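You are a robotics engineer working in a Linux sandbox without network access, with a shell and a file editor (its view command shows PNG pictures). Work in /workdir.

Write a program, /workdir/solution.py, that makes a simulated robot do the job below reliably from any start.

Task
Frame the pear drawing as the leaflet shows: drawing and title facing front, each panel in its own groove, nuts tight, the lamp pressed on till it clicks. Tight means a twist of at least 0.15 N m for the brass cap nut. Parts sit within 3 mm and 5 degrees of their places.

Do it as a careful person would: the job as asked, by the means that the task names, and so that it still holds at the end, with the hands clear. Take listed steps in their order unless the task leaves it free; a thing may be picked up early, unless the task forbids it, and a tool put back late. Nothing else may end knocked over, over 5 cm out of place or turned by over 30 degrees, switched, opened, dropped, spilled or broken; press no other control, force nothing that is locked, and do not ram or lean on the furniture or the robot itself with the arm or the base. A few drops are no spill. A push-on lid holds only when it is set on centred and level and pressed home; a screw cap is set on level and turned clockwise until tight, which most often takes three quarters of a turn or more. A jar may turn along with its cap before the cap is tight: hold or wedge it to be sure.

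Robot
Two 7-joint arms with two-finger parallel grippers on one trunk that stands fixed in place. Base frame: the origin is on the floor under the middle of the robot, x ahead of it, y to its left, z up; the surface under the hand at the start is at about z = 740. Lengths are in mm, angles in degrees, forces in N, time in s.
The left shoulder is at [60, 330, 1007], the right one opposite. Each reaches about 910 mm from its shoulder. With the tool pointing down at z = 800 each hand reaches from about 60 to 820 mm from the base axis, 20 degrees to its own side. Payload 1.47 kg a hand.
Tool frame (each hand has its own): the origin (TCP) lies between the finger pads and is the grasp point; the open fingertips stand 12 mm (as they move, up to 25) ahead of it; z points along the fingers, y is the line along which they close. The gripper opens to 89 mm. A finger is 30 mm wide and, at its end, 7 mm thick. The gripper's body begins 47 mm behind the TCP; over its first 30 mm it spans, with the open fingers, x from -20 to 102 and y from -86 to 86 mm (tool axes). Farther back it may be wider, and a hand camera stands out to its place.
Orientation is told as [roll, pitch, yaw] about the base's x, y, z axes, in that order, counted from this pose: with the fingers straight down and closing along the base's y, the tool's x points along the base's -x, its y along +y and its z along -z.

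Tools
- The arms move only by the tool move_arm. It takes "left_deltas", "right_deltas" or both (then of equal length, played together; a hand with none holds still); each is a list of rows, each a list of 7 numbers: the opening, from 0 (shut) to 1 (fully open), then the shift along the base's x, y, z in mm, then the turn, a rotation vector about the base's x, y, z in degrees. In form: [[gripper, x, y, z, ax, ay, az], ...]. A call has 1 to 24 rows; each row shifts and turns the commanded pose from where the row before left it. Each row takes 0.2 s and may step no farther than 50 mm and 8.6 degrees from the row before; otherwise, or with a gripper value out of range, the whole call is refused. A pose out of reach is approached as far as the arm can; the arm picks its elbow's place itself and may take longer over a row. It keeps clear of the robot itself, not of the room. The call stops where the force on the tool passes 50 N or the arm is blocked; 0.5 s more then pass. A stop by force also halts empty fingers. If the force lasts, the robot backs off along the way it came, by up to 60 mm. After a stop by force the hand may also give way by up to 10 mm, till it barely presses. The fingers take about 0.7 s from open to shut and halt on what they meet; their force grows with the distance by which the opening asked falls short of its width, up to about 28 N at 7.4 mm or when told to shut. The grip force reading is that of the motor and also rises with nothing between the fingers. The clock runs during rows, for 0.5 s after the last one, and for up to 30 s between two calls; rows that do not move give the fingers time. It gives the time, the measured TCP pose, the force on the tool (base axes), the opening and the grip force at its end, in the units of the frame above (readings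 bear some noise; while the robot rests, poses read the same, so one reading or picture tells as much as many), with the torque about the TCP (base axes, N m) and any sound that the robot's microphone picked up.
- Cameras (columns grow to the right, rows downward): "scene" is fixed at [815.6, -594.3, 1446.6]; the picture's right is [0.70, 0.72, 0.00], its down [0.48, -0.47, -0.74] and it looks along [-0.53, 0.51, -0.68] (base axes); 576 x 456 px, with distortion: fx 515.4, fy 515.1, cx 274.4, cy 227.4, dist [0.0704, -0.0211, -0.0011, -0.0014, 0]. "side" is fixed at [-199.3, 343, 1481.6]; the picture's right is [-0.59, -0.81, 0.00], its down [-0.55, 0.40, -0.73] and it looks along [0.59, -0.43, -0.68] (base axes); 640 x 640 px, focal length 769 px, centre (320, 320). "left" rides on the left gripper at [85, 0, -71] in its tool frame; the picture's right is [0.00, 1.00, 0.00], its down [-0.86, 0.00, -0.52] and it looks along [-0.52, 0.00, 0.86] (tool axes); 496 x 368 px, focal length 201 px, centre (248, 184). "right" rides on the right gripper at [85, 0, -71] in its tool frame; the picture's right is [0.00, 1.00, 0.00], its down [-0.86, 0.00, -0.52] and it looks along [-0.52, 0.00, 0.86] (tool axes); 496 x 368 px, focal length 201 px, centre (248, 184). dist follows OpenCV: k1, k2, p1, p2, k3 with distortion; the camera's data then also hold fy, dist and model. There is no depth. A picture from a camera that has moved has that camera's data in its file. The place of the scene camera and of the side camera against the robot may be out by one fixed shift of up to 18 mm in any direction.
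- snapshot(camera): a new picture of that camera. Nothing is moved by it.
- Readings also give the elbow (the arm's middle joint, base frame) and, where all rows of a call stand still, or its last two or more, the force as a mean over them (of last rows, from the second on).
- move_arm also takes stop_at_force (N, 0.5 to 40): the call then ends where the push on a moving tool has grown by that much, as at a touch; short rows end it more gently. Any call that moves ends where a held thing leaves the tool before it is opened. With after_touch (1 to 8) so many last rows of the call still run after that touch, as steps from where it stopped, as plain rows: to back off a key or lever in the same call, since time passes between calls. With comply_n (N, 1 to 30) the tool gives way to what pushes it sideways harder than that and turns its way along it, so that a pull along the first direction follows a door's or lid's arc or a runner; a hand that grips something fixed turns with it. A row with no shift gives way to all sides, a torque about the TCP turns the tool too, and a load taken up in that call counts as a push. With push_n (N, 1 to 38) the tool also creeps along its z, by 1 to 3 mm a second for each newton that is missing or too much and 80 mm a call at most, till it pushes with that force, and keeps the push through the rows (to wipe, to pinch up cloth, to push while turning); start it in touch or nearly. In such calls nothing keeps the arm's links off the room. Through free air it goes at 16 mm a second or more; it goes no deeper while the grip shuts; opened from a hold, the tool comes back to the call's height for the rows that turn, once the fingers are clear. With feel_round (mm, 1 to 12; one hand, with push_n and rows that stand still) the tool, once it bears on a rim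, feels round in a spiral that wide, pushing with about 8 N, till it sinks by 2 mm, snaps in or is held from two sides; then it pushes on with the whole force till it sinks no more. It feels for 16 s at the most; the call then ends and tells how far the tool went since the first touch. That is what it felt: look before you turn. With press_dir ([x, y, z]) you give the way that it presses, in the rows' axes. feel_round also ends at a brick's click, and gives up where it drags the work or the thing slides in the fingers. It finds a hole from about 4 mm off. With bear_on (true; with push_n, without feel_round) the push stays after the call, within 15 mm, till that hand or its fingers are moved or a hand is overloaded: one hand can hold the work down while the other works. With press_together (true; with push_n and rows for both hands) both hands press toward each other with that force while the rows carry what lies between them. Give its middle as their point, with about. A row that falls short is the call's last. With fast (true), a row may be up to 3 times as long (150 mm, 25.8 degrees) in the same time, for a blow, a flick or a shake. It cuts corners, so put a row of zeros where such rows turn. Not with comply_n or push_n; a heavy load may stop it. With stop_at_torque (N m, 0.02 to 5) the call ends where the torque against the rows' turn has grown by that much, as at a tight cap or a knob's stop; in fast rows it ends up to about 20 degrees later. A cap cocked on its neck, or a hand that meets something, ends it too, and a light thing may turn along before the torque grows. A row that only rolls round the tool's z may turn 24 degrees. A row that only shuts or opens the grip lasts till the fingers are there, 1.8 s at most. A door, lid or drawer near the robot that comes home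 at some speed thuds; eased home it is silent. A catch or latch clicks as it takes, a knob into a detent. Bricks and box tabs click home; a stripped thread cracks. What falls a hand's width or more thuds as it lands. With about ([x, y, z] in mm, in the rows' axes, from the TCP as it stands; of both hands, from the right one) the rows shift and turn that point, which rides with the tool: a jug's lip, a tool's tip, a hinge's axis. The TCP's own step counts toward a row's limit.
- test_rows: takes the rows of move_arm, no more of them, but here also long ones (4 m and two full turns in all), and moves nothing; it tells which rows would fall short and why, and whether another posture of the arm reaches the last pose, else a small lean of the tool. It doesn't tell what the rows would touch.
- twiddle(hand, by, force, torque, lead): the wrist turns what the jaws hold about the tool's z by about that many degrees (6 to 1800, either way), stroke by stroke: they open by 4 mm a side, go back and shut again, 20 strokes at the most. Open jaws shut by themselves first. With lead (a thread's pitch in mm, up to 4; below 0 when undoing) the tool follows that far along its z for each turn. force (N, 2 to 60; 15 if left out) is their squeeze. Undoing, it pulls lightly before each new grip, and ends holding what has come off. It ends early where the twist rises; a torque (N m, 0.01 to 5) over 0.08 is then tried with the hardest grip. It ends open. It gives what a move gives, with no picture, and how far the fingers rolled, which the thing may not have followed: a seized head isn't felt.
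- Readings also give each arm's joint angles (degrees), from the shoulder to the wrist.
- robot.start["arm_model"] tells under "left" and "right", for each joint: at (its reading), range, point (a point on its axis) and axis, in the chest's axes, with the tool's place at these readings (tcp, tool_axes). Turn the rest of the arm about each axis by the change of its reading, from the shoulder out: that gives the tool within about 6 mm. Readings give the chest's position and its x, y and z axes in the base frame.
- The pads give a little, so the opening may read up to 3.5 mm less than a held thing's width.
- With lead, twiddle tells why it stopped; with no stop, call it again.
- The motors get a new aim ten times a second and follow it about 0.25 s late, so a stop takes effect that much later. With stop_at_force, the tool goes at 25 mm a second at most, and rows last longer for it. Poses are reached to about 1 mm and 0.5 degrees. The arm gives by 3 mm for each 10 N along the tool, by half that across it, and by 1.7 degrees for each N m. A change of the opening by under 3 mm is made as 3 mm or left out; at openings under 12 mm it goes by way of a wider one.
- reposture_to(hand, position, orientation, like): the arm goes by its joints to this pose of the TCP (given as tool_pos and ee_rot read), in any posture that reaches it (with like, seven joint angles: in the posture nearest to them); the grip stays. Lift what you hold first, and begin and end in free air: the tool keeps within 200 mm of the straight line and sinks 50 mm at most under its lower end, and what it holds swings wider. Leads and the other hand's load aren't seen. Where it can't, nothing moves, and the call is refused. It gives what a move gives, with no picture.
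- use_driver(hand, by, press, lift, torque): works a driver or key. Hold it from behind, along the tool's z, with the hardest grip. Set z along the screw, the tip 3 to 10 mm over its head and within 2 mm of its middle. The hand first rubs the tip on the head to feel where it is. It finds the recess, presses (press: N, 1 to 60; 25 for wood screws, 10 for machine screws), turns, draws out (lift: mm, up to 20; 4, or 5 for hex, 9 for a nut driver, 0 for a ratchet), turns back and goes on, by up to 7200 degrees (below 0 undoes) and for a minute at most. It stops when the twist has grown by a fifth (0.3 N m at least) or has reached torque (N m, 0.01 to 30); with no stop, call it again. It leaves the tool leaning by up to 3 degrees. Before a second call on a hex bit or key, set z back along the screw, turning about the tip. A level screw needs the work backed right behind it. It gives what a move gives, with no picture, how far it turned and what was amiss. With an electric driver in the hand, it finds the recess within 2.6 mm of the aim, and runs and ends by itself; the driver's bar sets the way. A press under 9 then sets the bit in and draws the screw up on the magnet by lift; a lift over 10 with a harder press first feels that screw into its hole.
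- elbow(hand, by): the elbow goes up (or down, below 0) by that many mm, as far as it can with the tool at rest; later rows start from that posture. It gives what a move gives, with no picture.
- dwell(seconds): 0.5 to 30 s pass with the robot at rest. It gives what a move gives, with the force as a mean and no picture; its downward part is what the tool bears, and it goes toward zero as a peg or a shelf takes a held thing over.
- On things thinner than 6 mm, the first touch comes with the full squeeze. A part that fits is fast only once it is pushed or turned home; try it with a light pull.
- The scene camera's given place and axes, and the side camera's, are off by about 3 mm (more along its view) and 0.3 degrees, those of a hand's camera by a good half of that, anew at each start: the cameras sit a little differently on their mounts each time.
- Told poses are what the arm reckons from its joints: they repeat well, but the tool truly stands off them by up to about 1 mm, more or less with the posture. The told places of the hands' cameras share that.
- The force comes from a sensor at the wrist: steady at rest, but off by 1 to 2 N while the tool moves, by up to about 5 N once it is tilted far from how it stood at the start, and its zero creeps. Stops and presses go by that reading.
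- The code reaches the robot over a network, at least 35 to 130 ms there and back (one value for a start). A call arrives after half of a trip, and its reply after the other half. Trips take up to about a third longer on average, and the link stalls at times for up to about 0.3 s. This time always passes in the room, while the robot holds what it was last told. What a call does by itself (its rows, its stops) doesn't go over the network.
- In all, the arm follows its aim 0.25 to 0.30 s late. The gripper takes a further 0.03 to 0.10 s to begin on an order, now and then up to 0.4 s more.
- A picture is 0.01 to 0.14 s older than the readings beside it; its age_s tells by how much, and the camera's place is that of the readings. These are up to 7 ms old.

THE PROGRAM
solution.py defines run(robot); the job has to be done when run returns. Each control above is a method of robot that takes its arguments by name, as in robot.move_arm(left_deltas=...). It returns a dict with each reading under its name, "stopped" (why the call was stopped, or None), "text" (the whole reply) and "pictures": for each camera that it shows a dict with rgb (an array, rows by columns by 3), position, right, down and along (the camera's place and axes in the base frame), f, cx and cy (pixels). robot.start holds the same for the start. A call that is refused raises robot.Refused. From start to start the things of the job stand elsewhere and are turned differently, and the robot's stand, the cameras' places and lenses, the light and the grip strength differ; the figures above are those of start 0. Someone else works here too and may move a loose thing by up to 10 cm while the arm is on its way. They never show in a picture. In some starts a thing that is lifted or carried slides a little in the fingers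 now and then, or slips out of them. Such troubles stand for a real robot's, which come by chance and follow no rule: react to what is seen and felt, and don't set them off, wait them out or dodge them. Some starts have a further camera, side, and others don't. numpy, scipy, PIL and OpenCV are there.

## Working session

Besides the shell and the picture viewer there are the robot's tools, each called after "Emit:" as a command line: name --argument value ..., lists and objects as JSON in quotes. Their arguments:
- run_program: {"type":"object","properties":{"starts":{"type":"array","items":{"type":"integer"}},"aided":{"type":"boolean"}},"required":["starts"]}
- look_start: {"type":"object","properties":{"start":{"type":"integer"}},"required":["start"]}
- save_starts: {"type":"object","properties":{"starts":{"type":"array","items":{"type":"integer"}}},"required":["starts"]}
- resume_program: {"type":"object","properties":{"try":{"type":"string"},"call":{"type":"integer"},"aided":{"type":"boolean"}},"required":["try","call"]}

Start 0 reads:
clock: 0.0
left_tool_pos: [420.3, 194.0, 1056.2]
left_ee_rot: [0.0, 0.0, 0.1]
left_contact_force: [0.0, 0.0, 0.0]
left_moment: [0.0, 0.0, 0.0]
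left_grip_width: 88.7
left_finger_force: 0.1
left_joint angles: [38.5, -19.0, -15.1, 120.8, -5.0, 77.7, -154.7]
left_elbow: [30.8, 370.0, 1301.0]
right_tool_pos: [438.7, -147.4, 993.6]
right_ee_rot: [0.1, 0.1, -0.1]
right_contact_force: [0.0, 0.0, 0.0]
right_moment: [0.0, 0.0, 0.0]
right_grip_width: 88.7
right_finger_force: 0.0
right_joint angles: [83.5, -17.7, -52.2, 123.2, -14.9, 68.6, -141.7]
right_elbow: [95.1, -393.1, 1296.1]
chest position: [0.1, -0.1, 1006.9]
chest axes: [[1.0, 0.0004, 0.0], [-0.0004, 1.0, 0.0], [0.0, 0.0, 1.0]]
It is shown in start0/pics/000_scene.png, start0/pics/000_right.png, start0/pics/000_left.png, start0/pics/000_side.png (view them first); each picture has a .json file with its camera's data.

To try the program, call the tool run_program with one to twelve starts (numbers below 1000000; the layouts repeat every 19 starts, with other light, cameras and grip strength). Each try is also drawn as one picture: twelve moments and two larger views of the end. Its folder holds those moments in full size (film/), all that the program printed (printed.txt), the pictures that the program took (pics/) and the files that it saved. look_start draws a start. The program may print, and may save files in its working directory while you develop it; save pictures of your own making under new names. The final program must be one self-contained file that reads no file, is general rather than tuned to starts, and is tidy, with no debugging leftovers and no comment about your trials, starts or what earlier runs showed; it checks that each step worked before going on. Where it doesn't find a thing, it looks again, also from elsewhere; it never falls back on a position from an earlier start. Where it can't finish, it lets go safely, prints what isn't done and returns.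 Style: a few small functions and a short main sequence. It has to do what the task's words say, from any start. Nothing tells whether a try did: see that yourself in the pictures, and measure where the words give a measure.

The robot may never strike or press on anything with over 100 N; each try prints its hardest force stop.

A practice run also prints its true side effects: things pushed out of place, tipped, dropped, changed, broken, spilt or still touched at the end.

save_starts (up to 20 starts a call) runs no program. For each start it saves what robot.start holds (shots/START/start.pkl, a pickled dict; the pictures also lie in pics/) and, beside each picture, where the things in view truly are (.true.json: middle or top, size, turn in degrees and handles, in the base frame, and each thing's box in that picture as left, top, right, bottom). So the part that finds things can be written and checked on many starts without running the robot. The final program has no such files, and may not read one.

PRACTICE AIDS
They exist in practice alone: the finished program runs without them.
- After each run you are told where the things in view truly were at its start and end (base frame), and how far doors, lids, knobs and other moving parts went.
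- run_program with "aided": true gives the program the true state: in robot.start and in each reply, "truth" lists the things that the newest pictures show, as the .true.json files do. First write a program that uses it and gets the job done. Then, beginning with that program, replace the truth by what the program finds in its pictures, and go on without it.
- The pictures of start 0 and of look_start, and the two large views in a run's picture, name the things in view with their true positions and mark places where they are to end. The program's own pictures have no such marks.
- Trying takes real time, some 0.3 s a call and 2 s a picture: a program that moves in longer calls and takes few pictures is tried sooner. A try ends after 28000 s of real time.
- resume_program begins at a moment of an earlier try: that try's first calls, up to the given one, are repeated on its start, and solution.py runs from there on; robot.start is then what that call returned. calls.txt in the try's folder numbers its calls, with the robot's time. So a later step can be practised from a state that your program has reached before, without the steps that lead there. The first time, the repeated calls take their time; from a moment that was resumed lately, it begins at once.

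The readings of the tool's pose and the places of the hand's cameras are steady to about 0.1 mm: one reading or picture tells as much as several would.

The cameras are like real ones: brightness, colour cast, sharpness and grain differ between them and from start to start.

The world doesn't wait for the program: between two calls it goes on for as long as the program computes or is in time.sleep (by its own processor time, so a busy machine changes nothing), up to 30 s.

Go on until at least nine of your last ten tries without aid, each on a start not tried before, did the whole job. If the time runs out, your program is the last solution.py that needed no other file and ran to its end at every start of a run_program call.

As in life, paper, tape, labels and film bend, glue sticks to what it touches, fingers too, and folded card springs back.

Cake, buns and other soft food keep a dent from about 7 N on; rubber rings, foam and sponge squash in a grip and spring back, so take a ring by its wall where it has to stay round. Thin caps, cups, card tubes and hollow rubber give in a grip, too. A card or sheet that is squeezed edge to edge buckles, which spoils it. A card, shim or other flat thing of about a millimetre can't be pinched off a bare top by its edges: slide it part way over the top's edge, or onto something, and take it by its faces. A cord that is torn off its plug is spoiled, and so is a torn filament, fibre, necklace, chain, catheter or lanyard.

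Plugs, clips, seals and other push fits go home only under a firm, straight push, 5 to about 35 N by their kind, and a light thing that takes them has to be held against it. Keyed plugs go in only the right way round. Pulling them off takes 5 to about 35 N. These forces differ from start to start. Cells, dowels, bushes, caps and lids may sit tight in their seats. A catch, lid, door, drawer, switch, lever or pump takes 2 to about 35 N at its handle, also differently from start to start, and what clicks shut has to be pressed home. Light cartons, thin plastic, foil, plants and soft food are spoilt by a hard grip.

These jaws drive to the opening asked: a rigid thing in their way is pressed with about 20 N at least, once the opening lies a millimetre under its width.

```bash
cd /workdir; ls -laR . | head -50; cat start0/pics/*.json
```

```text
.:
total 16
drwxr-xr-x  4 agent agent 4096 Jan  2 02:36 .
drwxr-xr-x 22 root  root  4096 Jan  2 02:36 ..
drwxr-xr-x  2 agent agent 4096 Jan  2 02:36 pics
drwxr-xr-x  3 agent agent 4096 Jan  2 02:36 start0

./pics:
total 8
drwxr-xr-x 2 agent agent 4096 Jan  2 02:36 .
drwxr-xr-x 4 agent agent 4096 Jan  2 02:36 ..

./start0:
total 12
drwxr-xr-x 3 agent agent 4096 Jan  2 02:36 .
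drwxr-xr-x 4 agent agent 4096 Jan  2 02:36 ..
drwxr-xr-x 2 agent agent 4096 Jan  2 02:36 pics

./start0/pics:
total 1580
drwxr-xr-x 2 agent agent   4096 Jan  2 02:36 .
drwxr-xr-x 3 agent agent   4096 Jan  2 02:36 ..
-rw-r--r-- 1 agent agent    193 Jan  1  1970 000_left.json
-rw-r--r-- 1 agent agent 268058 Jan  1  1970 000_left.png
-rw-r--r-- 1 agent agent    192 Jan  1  1970 000_right.json
-rw-r--r-- 1 agent agent 269470 Jan  1  1970 000_right.png
-rw-r--r-- 1 agent agent    276 Jan  1  1970 000_scene.json
-rw-r--r-- 1 agent agent 449988 Jan  1  1970 000_scene.png
-rw-r--r-- 1 agent agent    198 Jan  1  1970 000_side.json
-rw-r--r-- 1 agent agent 601463 Jan  1  1970 000_side.png
{"position": [334.9, 193.7, 1125.5], "right": [-0.0012, 1.0, 0.0012], "down": [0.8559, 0.0004, 0.5172], "along": [0.5172, 0.0017, -0.8559], "f": 201.2, "cx": 248.0, "cy": 184.0, "age_s": 0.076}{"position": [353.7, -148.5, 1064.1], "right": [0.0024, 1.0, 0.0031], "down": [0.857, -0.0036, 0.5154], "along": [0.5154, 0.0014, -0.857], "f": 201.2, "cx": 248.0, "cy": 184.0, "age_s": 0.097}{"position": [815.6, -594.3, 1446.6], "right": [0.6986, 0.7155, 0.0], "down": [0.4843, -0.4729, -0.7361], "along": [-0.5267, 0.5142, -0.6769], "f": 515.4, "cx": 274.4, "cy": 227.4, "fy": 515.1, "dist": [0.0704, -0.0211, -0.0011, -0.0014, 0], "model": "radial", "age_s": 0.106}{"position": [-199.3, 343.0, 1481.6], "right": [-0.5896, -0.8077, 0.0], "down": [-0.5487, 0.4006, -0.7338], "along": [0.5927, -0.4326, -0.6794], "f": 768.6, "cx": 320.0, "cy": 320.0, "age_s": 0.093}
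```

View /workdir/start0/pics/000_scene.png

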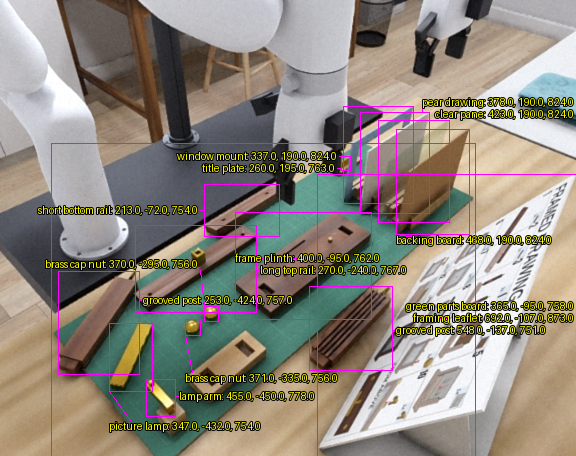

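View /workdir/start0/pics/000_right.png

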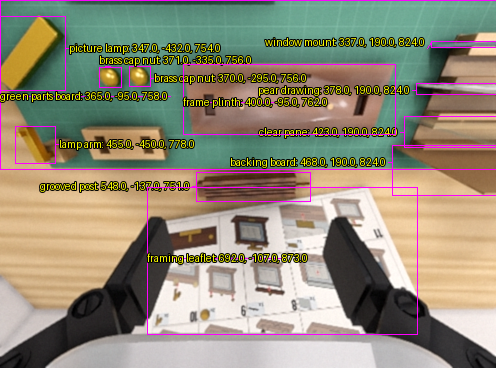

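View /workdir/start0/pics/000_left.png

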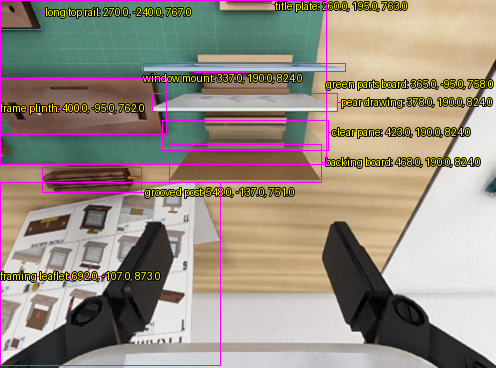

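View /workdir/start0/pics/000_side.png

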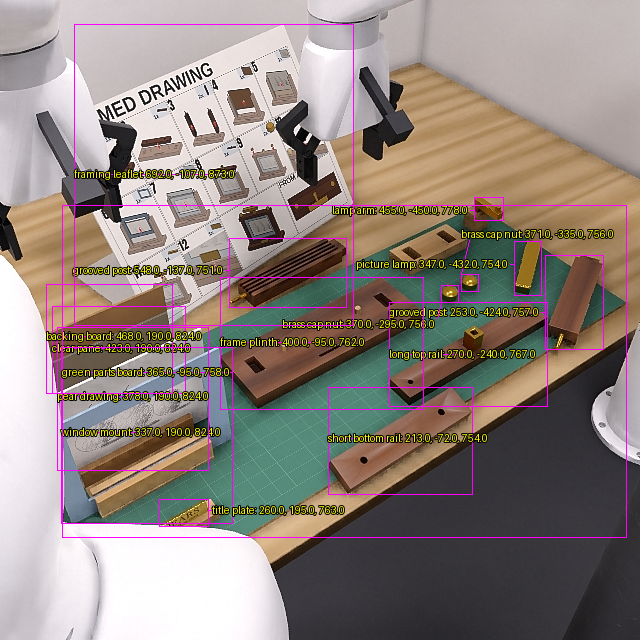

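Emit:
save_starts --starts '[0,1,2,3,4,5,6,7,8,9,10,11,12,13,14,15,16,17,18]'

```text
shots/0: start.pkl, pics/000_scene.true.json, pics/000_right.true.json, pics/000_left.true.json, pics/000_side.true.json
shots/1: start.pkl, pics/000_scene.true.json, pics/000_right.true.json, pics/000_left.true.json, pics/000_side.true.json
shots/2: start.pkl, pics/000_scene.true.json, pics/000_right.true.json, pics/000_left.true.json, pics/000_side.true.json
shots/3: start.pkl, pics/000_scene.true.json, pics/000_right.true.json, pics/000_left.true.json, pics/000_side.true.json
shots/4: start.pkl, pics/000_scene.true.json, pics/000_right.true.json, pics/000_left.true.json, pics/000_side.true.json
shots/5: start.pkl, pics/000_scene.true.json, pics/000_right.true.json, pics/000_left.true.json, pics/000_side.true.json
shots/6: start.pkl, pics/000_scene.true.json, pics/000_right.true.json, pics/000_left.true.json, pics/000_side.true.json
shots/7: start.pkl, pics/000_scene.true.json, pics/000_right.true.json, pics/000_left.true.json, pics/000_side.true.json
shots/8: start.pkl, pics/000_scene.true.json, pics/000_right.true.json, pics/000_left.true.json, pics/000_side.true.json
shots/9: start.pkl, pics/000_scene.true.json, pics/000_right.true.json, pics/000_left.true.json, pics/000_side.true.json
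shots/10: start.pkl, pics/000_scene.true.json, pics/000_right.true.json, pics/000_left.true.json, pics/000_side.true.json
shots/11: start.pkl, pics/000_scene.true.json, pics/000_right.true.json, pics/000_left.true.json, pics/000_side.true.json
shots/12: start.pkl, pics/000_scene.true.json, pics/000_right.true.json, pics/000_left.true.json, pics/000_side.true.json
shots/13: start.pkl, pics/000_scene.true.json, pics/000_right.true.json, pics/000_left.true.json, pics/000_side.true.json
shots/14: start.pkl, pics/000_scene.true.json, pics/000_right.true.json, pics/000_left.true.json, pics/000_side.true.json
shots/15: start.pkl, pics/000_scene.true.json, pics/000_right.true.json, pics/000_left.true.json, pics/000_side.true.json
shots/16: start.pkl, pics/000_scene.true.json, pics/000_right.true.json, pics/000_left.true.json, pics/000_side.true.json
shots/17: start.pkl, pics/000_scene.true.json, pics/000_right.true.json, pics/000_left.true.json, pics/000_side.true.json
shots/18: start.pkl, pics/000_scene.true.json, pics/000_right.true.json, pics/000_left.true.json, pics/000_side.true.json
```

```bash
cd /workdir; ls -R shots | head -40; nproc; free -g; python3 -c "import cv2,scipy,numpy,sys;print(cv2.__version__,scipy.__version__,numpy.__version__,sys.version)"; pip list 2>/dev/null | head -80
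```

```text
shots:
0
1
10
11
12
13
14
15
16
17
18
2
3
4
5
6
7
8
9

shots/0:
pics
start.pkl

shots/0/pics:
000_left.json
000_left.png
000_left.true.json
000_right.json
000_right.png
000_right.true.json
000_scene.json
000_scene.png
000_scene.true.json
000_side.json
000_side.png
000_side.true.json

shots/1:
2
               total        used        free      shared  buff/cache   available
Mem:               3           0           3           0           0           3
Swap:              0           0           0
4.12.0 1.16.1 2.3.5 3.13.15 (main, Aug  5 2026, 12:25:43) [GCC 15.3.0]
```

```bash
cd /workdir; cat shots/0/pics/000_scene.true.json; echo; python3 -c "
import pickle
d=pickle.load(open('shots/0/start.pkl','rb'))
for k,v in d.items():
    if k=='pictures':
        for c,p in v.items(): print(c,{a:(b if a!='rgb' else b.shape) for a,b in p.items()})
    else: print(k,v)
"
```

```text
{"time_s": 0.0, "things": [{"name": "short bottom rail", "centre": [213.0, -72.0, 754.0], "size": [189.0, 40.0, 16.0], "yaw": -90.0, "tilt": 17, "foot_top_z": [740.0, 767.0], "box": [204, 184, 279, 236]}, {"name": "grooved post", "centre": [253.0, -424.0, 757.0], "size": [22.0, 40.0, 206.0], "yaw": 179.0, "tilt": 90, "foot_top_z": [746.0, 768.0], "box": [58, 271, 139, 374]}, {"name": "grooved post", "centre": [548.0, -137.0, 751.0], "size": [22.0, 40.0, 206.0], "yaw": -164.0, "tilt": 90, "foot_top_z": [740.0, 762.0], "box": [309, 286, 392, 370]}, {"name": "clear pane", "centre": [423.0, 190.0, 824.0], "size": [200.0, 3.0, 148.0], "yaw": -90.0, "tilt": 1, "foot_top_z": [750.0, 898.0], "box": [378, 120, 449, 222]}, {"name": "window mount", "centre": [337.0, 190.0, 824.0], "size": [200.0, 3.0, 148.0], "yaw": -90.0, "tilt": 2, "foot_top_z": [750.0, 898.0], "box": [343, 106, 413, 203]}, {"name":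 "pear drawing", "centre": [378.0, 190.0, 824.0], "size": [200.0, 3.0, 148.0], "yaw": -90.0, "tilt": 1, "foot_top_z": [750.0, 898.0], "box": [360, 112, 429, 213]}, {"name": "backing board", "centre": [468.0, 190.0, 824.0], "size": [200.0, 3.0, 148.0], "yaw": -90.0, "tilt": 1, "foot_top_z": [750.0, 898.0], "box": [396, 129, 469, 234]}, {"name": "long top rail", "centre": [270.0, -240.0, 767.0], "size": [248.0, 40.0, 42.0], "yaw": -90.0, "tilt": 0, "foot_top_z": [746.0, 788.0], "box": [135, 225, 256, 312]}, {"name": "lamp arm", "centre": [455.0, -450.0, 778.0], "size": [12.0, 51.0, 57.0], "yaw": -90.0, "tilt": 1, "foot_top_z": [749.0, 807.0], "box": [146, 379, 175, 416]}, {"name": "title plate", "centre": [260.0, 195.0, 763.0], "size": [60.0, 3.0, 26.0], "yaw": -90.0, "tilt": 0, "foot_top_z": [750.0, 776.0], "box": [341, 156, 350, 170]}, {"name": "brass cap nut", "centre": [370.0, -295.0, 756.0], "size": [24.0, 23.0, 20.0], "yaw": -90.0, "tilt": 0, "foot_top_z": [746.0, 766.0], "box": [204, 306, 218, 321]}, {"name": "brass cap nut", "centre": [371.0, -335.0, 756.0], "size": [24.0, 23.0, 20.0], "yaw": 113.0, "tilt": 0, "foot_top_z": [746.0, 766.0], "box": [185, 319, 200, 335]}, {"name": "picture lamp", "centre": [347.0, -432.0, 754.0], "size": [110.0, 22.0, 16.0], "yaw": -56.0, "tilt": 0, "foot_top_z": [746.0, 762.0], "box": [109, 323, 152, 391]}, {"name": "frame plinth", "centre": [400.0, -95.0, 762.0], "size": [270.0, 90.0, 32.0], "yaw": -90.0, "tilt": 0, "foot_top_z": [746.0, 778.0], "box": [235, 212, 371, 319]}, {"name": "green parts board", "centre": [365.0, -95.0, 758.0], "size": [800.0, 300.0, 36.0], "yaw": -90.0, "tilt": 0, "foot_top_z": [740.0, 776.0], "box": [51, 143, 475, 467]}, {"name": "framing leaflet", "centre": [692.0, -107.0, 873.0], "size": [420.0, 193.0,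 265.0], "yaw": -78.0, "tilt": 0, "foot_top_z": [740.0, 1005.0], "box": [317, 174, 578, 468]}]}
stopped None
text clock: 0.0
left_tool_pos: [420.3, 194.0, 1056.2]
left_ee_rot: [0.0, 0.0, 0.1]
left_contact_force: [0.0, 0.0, 0.0]
left_moment: [0.0, 0.0, 0.0]
left_grip_width: 88.7
left_finger_force: 0.1
left_joint angles: [38.5, -19.0, -15.1, 120.8, -5.0, 77.7, -154.7]
left_elbow: [30.8, 370.0, 1301.0]
right_tool_pos: [438.7, -147.4, 993.6]
right_ee_rot: [0.1, 0.1, -0.1]
right_contact_force: [0.0, 0.0, 0.0]
right_moment: [0.0, 0.0, 0.0]
right_grip_width: 88.7
right_finger_force: 0.0
right_joint angles: [83.5, -17.7, -52.2, 123.2, -14.9, 68.6, -141.7]
right_elbow: [95.1, -393.1, 1296.1]
chest position: [0.1, -0.1, 1006.9]
chest axes: [[1.0, 0.0004, 0.0], [-0.0004, 1.0, 0.0], [0.0, 0.0, 1.0]]
clock 0.0
left_tool_pos [420.3, 194.0, 1056.2]
left_ee_rot [0.0, 0.0, 0.1]
left_contact_force [0.0, 0.0, 0.0]
left_moment [0.0, 0.0, 0.0]
left_grip_width 88.7
left_finger_force 0.1
left_joint angles [38.5, -19.0, -15.1, 120.8, -5.0, 77.7, -154.7]
left_elbow [30.8, 370.0, 1301.0]
right_tool_pos [438.7, -147.4, 993.6]
right_ee_rot [0.1, 0.1, -0.1]
right_contact_force [0.0, 0.0, 0.0]
right_moment [0.0, 0.0, 0.0]
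right_grip_width 88.7
right_finger_force 0.0
right_joint angles [83.5, -17.7, -52.2, 123.2, -14.9, 68.6, -141.7]
right_elbow [95.1, -393.1, 1296.1]
chest position [0.1, -0.1, 1006.9]
chest axes [[1.0, 0.0004, 0.0], [-0.0004, 1.0, 0.0], [0.0, 0.0, 1.0]]
scene {'position': array([ 815.6, -594.3, 1446.6]), 'right': array([0.6986, 0.7155, 0.    ]), 'down': array([ 0.4843, -0.4729, -0.7361]), 'along': array([-0.5267,  0.5142, -0.6769]), 'f': 515.4, 'cx': 274.4, 'cy': 227.4, 'fy': 515.1, 'dist': array([ 0.0704, -0.0211, -0.0011, -0.0014,  0.    ]), 'model': 'radial', 'age_s': 0.106, 'rgb': (456, 576, 3)}
right {'position': array([ 353.7, -148.5, 1064.1]), 'right': array([0.0024, 1.    , 0.0031]), 'down': array([ 0.857 , -0.0036,  0.5154]), 'along': array([ 0.5154,  0.0014, -0.857 ]), 'f': 201.2, 'cx': 248.0, 'cy': 184.0, 'age_s': 0.097, 'rgb': (368, 496, 3)}
left {'position': array([ 334.9,  193.7, 1125.5]), 'right': array([-0.0012,  1.    ,  0.0012]), 'down': array([8.559e-01, 4.000e-04, 5.172e-01]), 'along': array([ 0.5172,  0.0017, -0.8559]), 'f': 201.2, 'cx': 248.0, 'cy': 184.0, 'age_s': 0.076, 'rgb': (368, 496, 3)}
side {'position': array([-199.3,  343. , 1481.6]), 'right': array([-0.5896, -0.8077,  0.    ]), 'down': array([-0.5487,  0.4006, -0.7338]), 'along': array([ 0.5927, -0.4326, -0.6794]), 'f': 768.6, 'cx': 320.0, 'cy': 320.0, 'age_s': 0.093, 'rgb': (640, 640, 3)}
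arm_model {'left': {'at': [38.51, -19.01, -15.06, 120.77, -4.96, 77.67, -154.66], 'range': [[-175.0, 175.0], [-116.0, 118.0], [-175.0, 175.0], [-3.0, 181.0], [-175.0, 175.0], [-95.0, 178.0], [-175.0, 175.0]], 'point': [[60.0, 330.0, 0.0], [60.0, 330.0, 0.0], [-14.7, 389.4, 277.0], [31.3, 370.3, 293.5], [351.6, 226.3, 295.9], [351.6, 226.3, 295.9], [420.3, 193.8, 198.9]], 'axis': [[0.0, 0.0, -1.0], [0.6226, 0.7825, 0.0], [0.2549, -0.2028, -0.9455], [0.409, 0.9086, -0.0846], [-0.8833, 0.4175, 0.2134], [0.4273, 0.9041, -0.0002], [-0.0001, 0.0003, 1.0]], 'slides': [False, False, False, False, False, False, False], 'tcp': [420.3, 193.7, 49.1], 'tool_axes': [[-1.0, -0.0008, -0.0001], [-0.0008, 1.0, -0.0003], [0.0001, -0.0003, -1.0]]}, 'right': {'at': [83.48, -17.74, -52.24, 123.17, -14.86, 68.62, -141.71], 'range': [[-175.0, 175.0], [-116.0, 118.0], [-175.0, 175.0], [-3.0, 181.0], [-175.0, 175.0], [-95.0, 178.0], [-175.0, 175.0]], 'point': [[60.0, -330.0, 0.0], [60.0, -330.0, 0.0], [49.9, -418.7, 279.1], [94.6, -393.0, 288.9], [379.1, -194.7, 233.6], [379.1, -194.7, 233.6], [438.7, -147.6, 136.5]], 'axis': [[0.0, 0.0, 1.0], [-0.9935, 0.1135, 0.0], [-0.0346, -0.3027, 0.9524], [-0.523, 0.8176, 0.2409], [0.7318, 0.5756, -0.365], [-0.6176, 0.7865, 0.0022], [-0.0018, 0.0014, -1.0]], 'slides': [False, False, False, False, False, False, False], 'tcp': [438.4, -147.4, -13.3], 'tool_axes': [[-1.0, 0.0027, 0.0018], [0.0027, 1.0, 0.0014], [-0.0018, 0.0014, -1.0]]}}
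```

View /workdir/shots/0/pics/000_side.png

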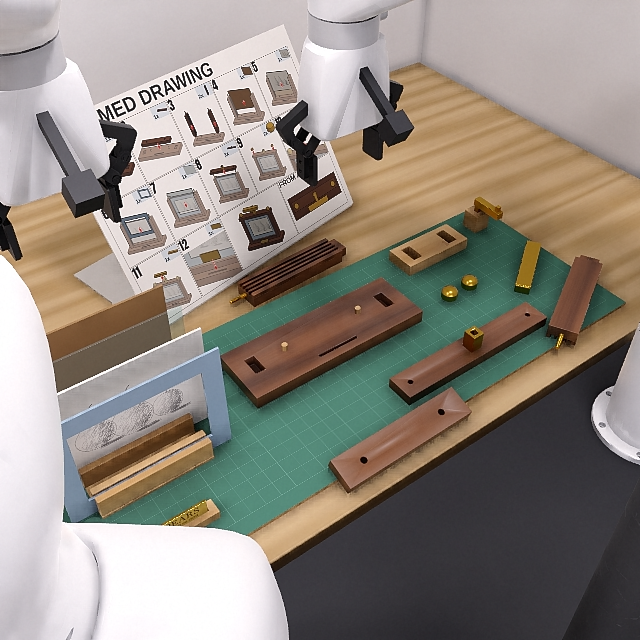

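```bash
cd /workdir; mkdir -p tmp; cat > tools.py <<'E'
import json,pickle,glob,numpy as np,cv2,os
def truth(s):
    out=[]
    for f in sorted(glob.glob(f'/workdir/shots/{s}/pics/*.true.json')):
        for t in json.load(open(f))['things']:
            if not any(o['name']==t['name'] and o['centre']==t['centre'] for o in out): out.append(t)
    return out
def montage(files,out,cols,scale=1):
    ims=[cv2.imread(f) if isinstance(f,str) else f for f in files]
    ims=[cv2.resize(i,None,fx=scale,fy=scale,interpolation=cv2.INTER_CUBIC if scale>1 else cv2.INTER_AREA) for i in ims]
    h=max(i.shape[0] for i in ims);w=max(i.shape[1] for i in ims)
    rows=(len(ims)+cols-1)//cols
    M=np.zeros((rows*h,cols*w,3),np.uint8)
    for k,i in enumerate(ims):
        M[k//cols*h:k//cols*h+i.shape[0],k%cols*w:k%cols*w+i.shape[1]]=i
    cv2.imwrite(out,M)
E
python3 -c "
from tools import *
import collections
D=collections.defaultdict(list)
for s in range(19):
    for t in truth(s): D[t['name']].append((s,t['centre'],t['yaw'],t['tilt'],t['foot_top_z'],t['size']))
for n in D:
    print(n,set(tuple(x[5]) for x in D[n]))
    for x in D[n]: print('  ',x[0],[int(v) for v in x[1]],int(x[2]),x[3],[int(v) for v in x[4]],end=';')
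    print()
montage([f'shots/{s}/pics/000_side.png' for s in range(1,7)],'tmp/m1.png',3)
"
```

```text
short bottom rail {(189.0, 40.0, 16.0)}
   0 [213, -72, 754] -90 17 [740, 767];   1 [622, 78, 753] 88 16 [740, 766];   2 [305, 217, 753] 83 9 [740, 765];   3 [304, 138, 754] 80 0 [746, 762];   4 [305, 153, 752] 88 11 [740, 764];   5 [367, 34, 754] -103 0 [746, 762];   6 [370, 115, 754] -90 0 [746, 762];   7 [559, -4, 754] -81 0 [746, 762];   8 [320, 115, 754] -90 0 [746, 762];   9 [246, 42, 754] -109 0 [746, 762];   10 [259, 149, 753] -90 14 [740, 765];   11 [320, 115, 754] -90 0 [746, 762];   12 [238, 121, 754] 92 0 [746, 762];   13 [596, 179, 754] -102 0 [746, 762];   14 [298, 148, 754] -123 0 [746, 762];   15 [270, 65, 754] -90 0 [746, 762];   16 [249, 25, 754] -80 0 [746, 762];   17 [359, 15, 753] 99 9 [740, 766];   18 [475, 238, 754] -90 0 [746, 762];
grooved post {(22.0, 40.0, 206.0)}
   0 [253, -424, 757] 179 90 [746, 768];   0 [548, -137, 751] -164 90 [740, 762];   1 [637, -34, 764] -34 92 [742, 786];   1 [375, -366, 757] 121 90 [746, 768];   2 [595, -227, 779] 179 86 [761, 797];   2 [611, -249, 757] -4 90 [746, 768];   3 [576, 40, 756] -180 92 [739, 772];   3 [415, -94, 778] -91 89 [765, 791];   4 [598, -439, 757] 102 90 [746, 768];   4 [491, -394, 849] -40 0 [746, 952];   5 [689, -286, 818] 172 45 [735, 900];   5 [679, -381, 828] 63 40 [734, 921];   6 [609, -210, 849] -11 0 [746, 952];   6 [325, -337, 757] -83 90 [746, 768];   7 [266, -233, 757] -1 90 [746, 768];   7 [378, -273, 775] -34 92 [761, 789];   8 [517, -389, 757] 115 90 [746, 768];   8 [467, -289, 849] 116 0 [746, 952];   9 [592, -297, 815] 54 51 [733, 897];   9 [591, -223, 816] -175 46 [736, 896];   10 [515, -205, 853] -90 0 [750, 956];   10 [436, -355, 757] 130 90 [746, 768];   11 [578, -51, 755]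 180 91 [739, 771];   11 [372, -248, 766] -127 90 [746, 786];   12 [408, -237, 849] 169 0 [746, 952];   12 [318, -199, 757] -168 90 [746, 768];   13 [421, -48, 849] 155 0 [746, 952];   13 [572, -213, 766] -90 90 [746, 786];   14 [464, -37, 779] -131 90 [768, 790];   14 [372, -171, 849] 152 0 [746, 952];   15 [538, -96, 755] -180 91 [739, 770];   15 [606, -375, 752] 169 91 [740, 764];   16 [465, -255, 853] -90 0 [750, 956];   16 [477, -373, 766] -92 90 [746, 786];   17 [658, -153, 757] -165 90 [746, 768];   17 [390, -457, 849] 155 0 [746, 952];   18 [682, -171, 849] 146 0 [746, 952];   18 [720, -321, 766] 95 90 [746, 786];
clear pane {(200.0, 3.0, 148.0)}
   0 [423, 190, 824] -90 1 [750, 898];   1 [523, 290, 824] -90 1 [750, 898];   2 [523, 240, 824] -90 1 [750, 898];   3 [473, 390, 824] -90 1 [750, 898];   4 [523, 240, 824] -90 1 [750, 898];   5 [523, 190, 824] -90 1 [750, 898];   6 [523, 290, 824] -90 1 [750, 898];   7 [473, 240, 824] -90 1 [750, 898];   8 [477, 290, 824] -90 2 [750, 898];   9 [423, 240, 824] -90 1 [750, 898];   10 [473, 290, 824] -90 1 [750, 898];   11 [473, 290, 824] -90 1 [750, 898];   12 [423, 290, 824] -90 1 [750, 898];   13 [523, 390, 824] -90 1 [750, 898];   14 [473, 340, 824] -90 1 [750, 898];   15 [423, 240, 824] -90 1 [750, 898];   16 [423, 240, 824] -90 1 [750, 898];   17 [573, 190, 824] -90 1 [750, 898];   18 [673, 290, 824] -90 1 [750, 898];
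window mount {(200.0, 3.0, 148.0)}
   0 [337, 190, 824] -90 2 [750, 898];   1 [437, 290, 824] -90 2 [750, 898];   2 [437, 240, 824] -90 2 [750, 898];   3 [387, 390, 824] -90 2 [750, 898];   4 [437, 240, 824] -90 2 [750, 898];   5 [437, 190, 824] -90 2 [750, 898];   6 [437, 290, 824] -90 2 [750, 898];   7 [387, 240, 824] -90 2 [750, 898];   8 [387, 290, 824] -90 2 [750, 898];   9 [337, 240, 824] -90 2 [750, 898];   10 [387, 290, 824] -90 2 [750, 898];   11 [387, 290, 824] -90 2 [750, 898];   12 [337, 290, 824] -90 2 [750, 898];   13 [437, 390, 824] -90 2 [750, 898];   14 [387, 340, 824] -90 2 [750, 898];   15 [337, 240, 824] -90 2 [750, 898];   16 [337, 240, 824] -90 2 [750, 898];   17 [487, 190, 824] -90 2 [750, 898];   18 [587, 290, 824] -90 2 [750, 898];
pear drawing {(200.0, 3.0, 148.0)}
   0 [378, 190, 824] -90 1 [750, 898];   1 [478, 290, 824] -90 1 [750, 898];   2 [478, 240, 824] -90 1 [750, 898];   3 [428, 390, 824] -90 1 [750, 898];   4 [478, 240, 824] -90 1 [750, 898];   5 [478, 190, 824] -90 1 [750, 898];   6 [478, 290, 824] -90 1 [750, 898];   7 [428, 240, 824] -90 1 [750, 898];   8 [432, 290, 824] -90 2 [750, 898];   9 [378, 240, 824] -90 1 [750, 898];   10 [428, 290, 824] -90 1 [750, 898];   11 [428, 290, 824] -90 1 [750, 898];   12 [378, 290, 824] -90 1 [750, 898];   13 [478, 390, 824] -90 1 [750, 898];   14 [428, 340, 824] -90 1 [750, 898];   15 [378, 240, 824] -90 1 [750, 898];   16 [378, 240, 824] -90 1 [750, 898];   17 [528, 190, 824] -90 1 [750, 898];   18 [628, 290, 824] -90 1 [750, 898];
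backing board {(200.0, 3.0, 148.0)}
   0 [468, 190, 824] -90 1 [750, 898];   1 [568, 290, 824] -90 1 [750, 898];   2 [568, 240, 824] -90 1 [750, 898];   3 [518, 390, 824] -90 1 [750, 898];   4 [568, 240, 824] -90 1 [750, 898];   5 [568, 190, 824] -90 1 [750, 898];   6 [568, 290, 824] -90 1 [750, 898];   7 [518, 240, 824] -90 1 [750, 898];   8 [522, 290, 824] -90 2 [750, 898];   9 [468, 240, 824] -90 1 [750, 898];   10 [518, 290, 824] -90 1 [750, 898];   11 [518, 290, 824] -90 1 [750, 898];   12 [468, 290, 824] -90 1 [750, 898];   13 [568, 390, 824] -90 1 [750, 898];   14 [518, 340, 824] -90 1 [750, 898];   15 [468, 240, 824] -90 1 [750, 898];   16 [468, 240, 824] -90 1 [750, 898];   17 [618, 190, 824] -90 1 [750, 898];   18 [718, 290, 824] -90 1 [750, 898];
long top rail {(248.0, 40.0, 42.0)}
   0 [270, -240, 767] -90 0 [746, 788];   1 [370, -140, 767] -90 0 [746, 788];   2 [370, -190, 767] -90 0 [746, 788];   3 [307, -120, 767] -90 0 [746, 788];   4 [370, -190, 767] -90 0 [746, 788];   5 [370, -240, 767] -90 0 [746, 788];   6 [348, -168, 767] 102 0 [746, 788];   7 [320, -190, 767] -90 0 [746, 788];   8 [292, -173, 767] 103 0 [746, 788];   9 [266, -342, 767] -88 0 [746, 788];   10 [320, -140, 767] -90 0 [746, 788];   11 [288, -367, 767] -105 0 [746, 788];   12 [270, -140, 767] -90 0 [746, 788];   13 [370, -40, 767] -90 0 [746, 788];   14 [320, -90, 767] -90 0 [746, 788];   15 [239, -192, 767] 88 0 [746, 788];   16 [234, -264, 767] 107 0 [746, 788];   17 [400, -295, 767] 78 0 [746, 788];   18 [520, -140, 767] -90 0 [746, 788];
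lamp arm {(12.0, 51.0, 57.0)}
   0 [455, -450, 778] -90 1 [749, 807];   1 [555, -350, 778] -90 1 [749, 807];   2 [555, -400, 778] -90 1 [749, 807];   3 [505, -250, 778] -90 1 [749, 807];   4 [555, -400, 778] -90 1 [749, 807];   5 [555, -450, 778] -90 1 [749, 807];   6 [555, -350, 778] -90 1 [749, 807];   7 [505, -400, 778] -90 1 [749, 807];   8 [505, -350, 778] -90 1 [749, 807];   9 [455, -400, 778] -90 1 [749, 807];   10 [505, -350, 778] -90 1 [749, 807];   11 [505, -350, 778] -90 1 [749, 807];   12 [455, -350, 778] -90 1 [749, 807];   13 [555, -250, 778] -89 2 [749, 807];   14 [505, -300, 778] -90 1 [749, 807];   15 [455, -400, 778] -90 1 [749, 807];   16 [455, -400, 778] -90 1 [749, 807];   17 [605, -450, 778] -90 1 [749, 807];   18 [705, -351, 778] -87 0 [750, 807];
title plate {(60.0, 3.0, 26.0)}
   0 [260, 195, 763] -90 0 [750, 776];   1 [360, 295, 763] -90 0 [750, 776];   2 [360, 245, 763] -90 0 [750, 776];   3 [310, 395, 763] -90 0 [750, 776];   4 [360, 245, 763] -90 0 [750, 776];   5 [360, 195, 763] -90 0 [750, 776];   6 [360, 295, 763] -90 0 [750, 776];   7 [310, 245, 763] -90 0 [750, 776];   8 [310, 295, 763] -90 0 [750, 776];   9 [260, 245, 763] -90 0 [750, 776];   10 [310, 295, 763] -90 0 [750, 776];   11 [310, 295, 763] -90 0 [750, 776];   12 [260, 295, 763] -90 0 [750, 776];   13 [360, 395, 763] -90 0 [750, 776];   14 [310, 345, 763] -90 0 [750, 776];   15 [260, 245, 763] -90 0 [750, 776];   16 [260, 245, 763] -90 0 [750, 776];   17 [410, 195, 763] -90 0 [750, 776];   18 [510, 295, 763] -90 0 [750, 776];
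brass cap nut {(24.0, 23.0, 20.0)}
   0 [370, -295, 756] -90 0 [746, 766];   0 [371, -335, 756] 113 0 [746, 766];   1 [454, -184, 756] -109 0 [746, 766];   1 [470, -255, 756] -90 0 [746, 766];   2 [470, -245, 756] -90 0 [746, 766];   2 [470, -305, 756] -90 0 [746, 766];   3 [425, -114, 756] 66 0 [746, 766];   4 [470, -245, 756] -90 0 [746, 766];   4 [470, -305, 756] -90 0 [746, 766];   5 [470, -295, 756] -90 0 [746, 766];   5 [470, -355, 756] -90 0 [746, 766];   6 [460, -207, 756] -80 0 [746, 766];   6 [470, -255, 756] -90 0 [746, 766];   7 [420, -245, 756] -90 0 [746, 766];   7 [420, -305, 756] -90 0 [746, 766];   8 [420, -195, 756] -90 0 [746, 766];   8 [420, -255, 756] -90 0 [746, 766];   9 [370, -245, 756] -90 0 [746, 766];   9 [370, -305, 756] -90 0 [746, 766];   10 [420, -195, 756] -90 0 [746, 766];   10 [433, -253, 756] 134 0 [746, 766];   11 [413, -176, 756] -126 0 [746, 766];   11 [421, -254, 756] -90 0 [746, 766];   12 [370, -195, 756] -90 0 [746, 766];   12 [370, -255, 756] -90 0 [746, 766];   13 [470, -95, 756] -90 0 [746, 766];   13 [470, -155, 756] -90 0 [746, 766];   14 [420, -145, 756] -90 0 [746, 766];   14 [420, -205, 756] -90 0 [746, 766];   15 [356, -252, 756] -47 0 [746, 766];   15 [370, -305, 756] -90 0 [746, 766];   16 [389, -245, 756] 150 0 [746, 766];   16 [370, -305, 756] -90 0 [746, 766];   17 [520, -295, 756] -90 0 [746, 766];   17 [521, -372, 756] -143 0 [746, 766];   18 [620, -195, 756] -90 0 [746, 766];   18 [620, -255, 756] -90 0 [746, 766];
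picture lamp {(110.0, 22.0, 16.0)}
   0 [347, -432, 754] -56 0 [746, 762];   1 [420, -330, 754] -90 0 [746, 762];   2 [448, -366, 754] -158 0 [746, 762];   3 [370, -230, 754] -90 0 [746, 762];   4 [420, -380, 754] -90 0 [746, 762];   5 [417, -448, 754] 8 0 [746, 762];   6 [420, -330, 754] -90 0 [746, 762];   7 [370, -380, 754] -90 0 [746, 762];   8 [373, -347, 754] 21 0 [746, 762];   9 [320, -380, 754] -90 0 [746, 762];   10 [370, -330, 754] -90 0 [746, 762];   11 [370, -330, 754] -90 0 [746, 762];   12 [353, -319, 754] 30 0 [746, 762];   13 [420, -230, 754] -90 0 [746, 762];   14 [370, -280, 754] -90 0 [746, 762];   15 [320, -380, 754] -90 0 [746, 762];   16 [322, -363, 754] 91 0 [746, 762];   17 [470, -430, 754] -90 0 [746, 762];   18 [591, -337, 754] 100 0 [746, 762];
frame plinth {(270.0, 90.0, 32.0)}
   0 [400, -95, 762] -90 0 [746, 778];   1 [500, 5, 762] -90 0 [746, 778];   2 [500, -45, 762] -90 0 [746, 778];   3 [450, 105, 762] -90 0 [746, 778];   4 [500, -45, 762] -90 0 [746, 778];   5 [500, -95, 762] -90 0 [746, 778];   6 [500, 5, 762] -90 0 [746, 778];   7 [450, -45, 762] -90 0 [746, 778];   8 [450, 5, 762] -90 0 [746, 778];   9 [400, -45, 762] -90 0 [746, 778];   10 [450, 5, 762] -90 0 [746, 778];   11 [450, 5, 762] -90 0 [746, 778];   12 [400, 5, 762] -90 0 [746, 778];   13 [500, 105, 762] -90 0 [746, 778];   14 [450, 55, 762] -90 0 [746, 778];   15 [400, -45, 762] -90 0 [746, 778];   16 [400, -45, 762] -90 0 [746, 778];   17 [550, -95, 762] -90 0 [746, 778];   18 [650, 5, 762] -90 0 [746, 778];
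green parts board {(800.0, 300.0, 36.0)}
   0 [365, -95, 758] -90 0 [740, 776];   1 [465, 5, 758] -90 0 [740, 776];   2 [465, -45, 758] -90 0 [740, 776];   3 [415, 105, 758] -90 0 [740, 776];   4 [465, -45, 758] -90 0 [740, 776];   5 [465, -95, 758] -90 0 [740, 776];   6 [465, 5, 758] -90 0 [740, 776];   7 [415, -45, 758] -90 0 [740, 776];   8 [415, 5, 758] -90 0 [740, 776];   9 [365, -45, 758] -90 0 [740, 776];   10 [415, 5, 758] -90 0 [740, 776];   11 [415, 5, 758] -90 0 [740, 776];   12 [365, 5, 758] -90 0 [740, 776];   13 [465, 105, 758] -90 0 [740, 776];   14 [415, 55, 758] -90 0 [740, 776];   15 [365, -45, 758] -90 0 [740, 776];   16 [365, -45, 758] -90 0 [740, 776];   17 [515, -95, 758] -90 0 [740, 776];   18 [615, 5, 758] -90 0 [740, 776];
framing leaflet {(420.0, 193.0, 265.0)}
   0 [692, -107, 873] -78 0 [740, 1005];   1 [795, 51, 873] -97 0 [740, 1005];   2 [779, -62, 873] -94 0 [740, 1005];   3 [738, 69, 873] -105 0 [740, 1005];   4 [769, 22, 873] -87 0 [740, 1005];   5 [789, -185, 873] -96 0 [740, 1005];   6 [803, 4, 873] -105 0 [740, 1005];   7 [745, 40, 873] -100 0 [740, 1005];   8 [707, 63, 873] -98 0 [740, 1005];   9 [675, -87, 873] -86 0 [740, 1005];   10 [714, 131, 873] -93 0 [740, 1005];   11 [710, 64, 873] -91 0 [740, 1005];   12 [703, 84, 873] -79 0 [740, 1005];   14 [707, -50, 873] -86 0 [740, 1005];   15 [673, -115, 873] -100 0 [740, 1005];   16 [687, -81, 873] -89 0 [740, 1005];
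```

View /workdir/tmp/m1.png

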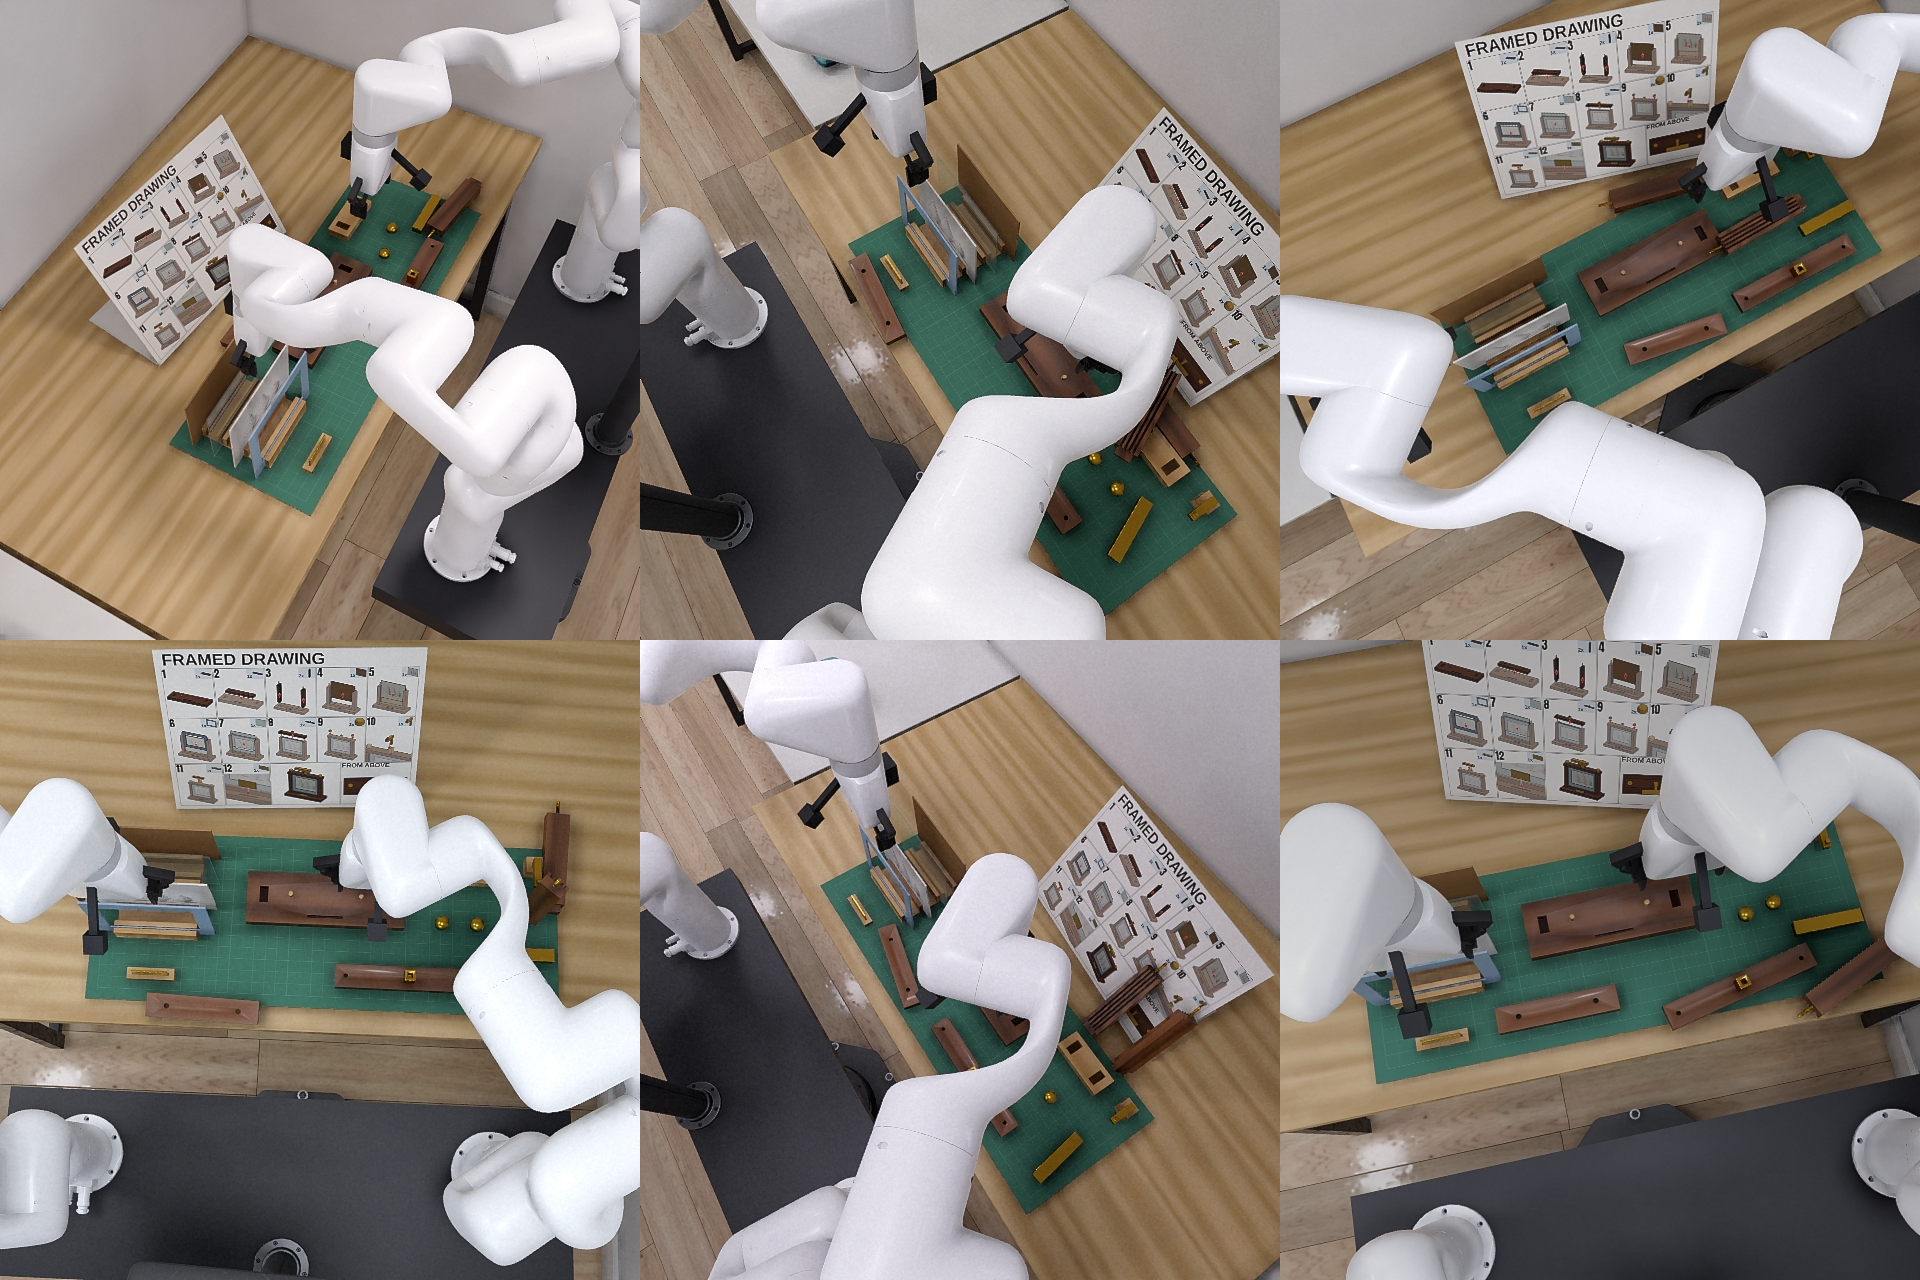

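```bash
cd /workdir; python3 -c "
from tools import *
montage([f'shots/{s}/pics/000_side.png' for s in range(7,13)],'tmp/m1.png',3)
montage([f'shots/{s}/pics/000_side.png' for s in range(13,19)],'tmp/m2.png',3)
"; ls shots/*/pics/000_side.png | wc -l
```

```text
19
```

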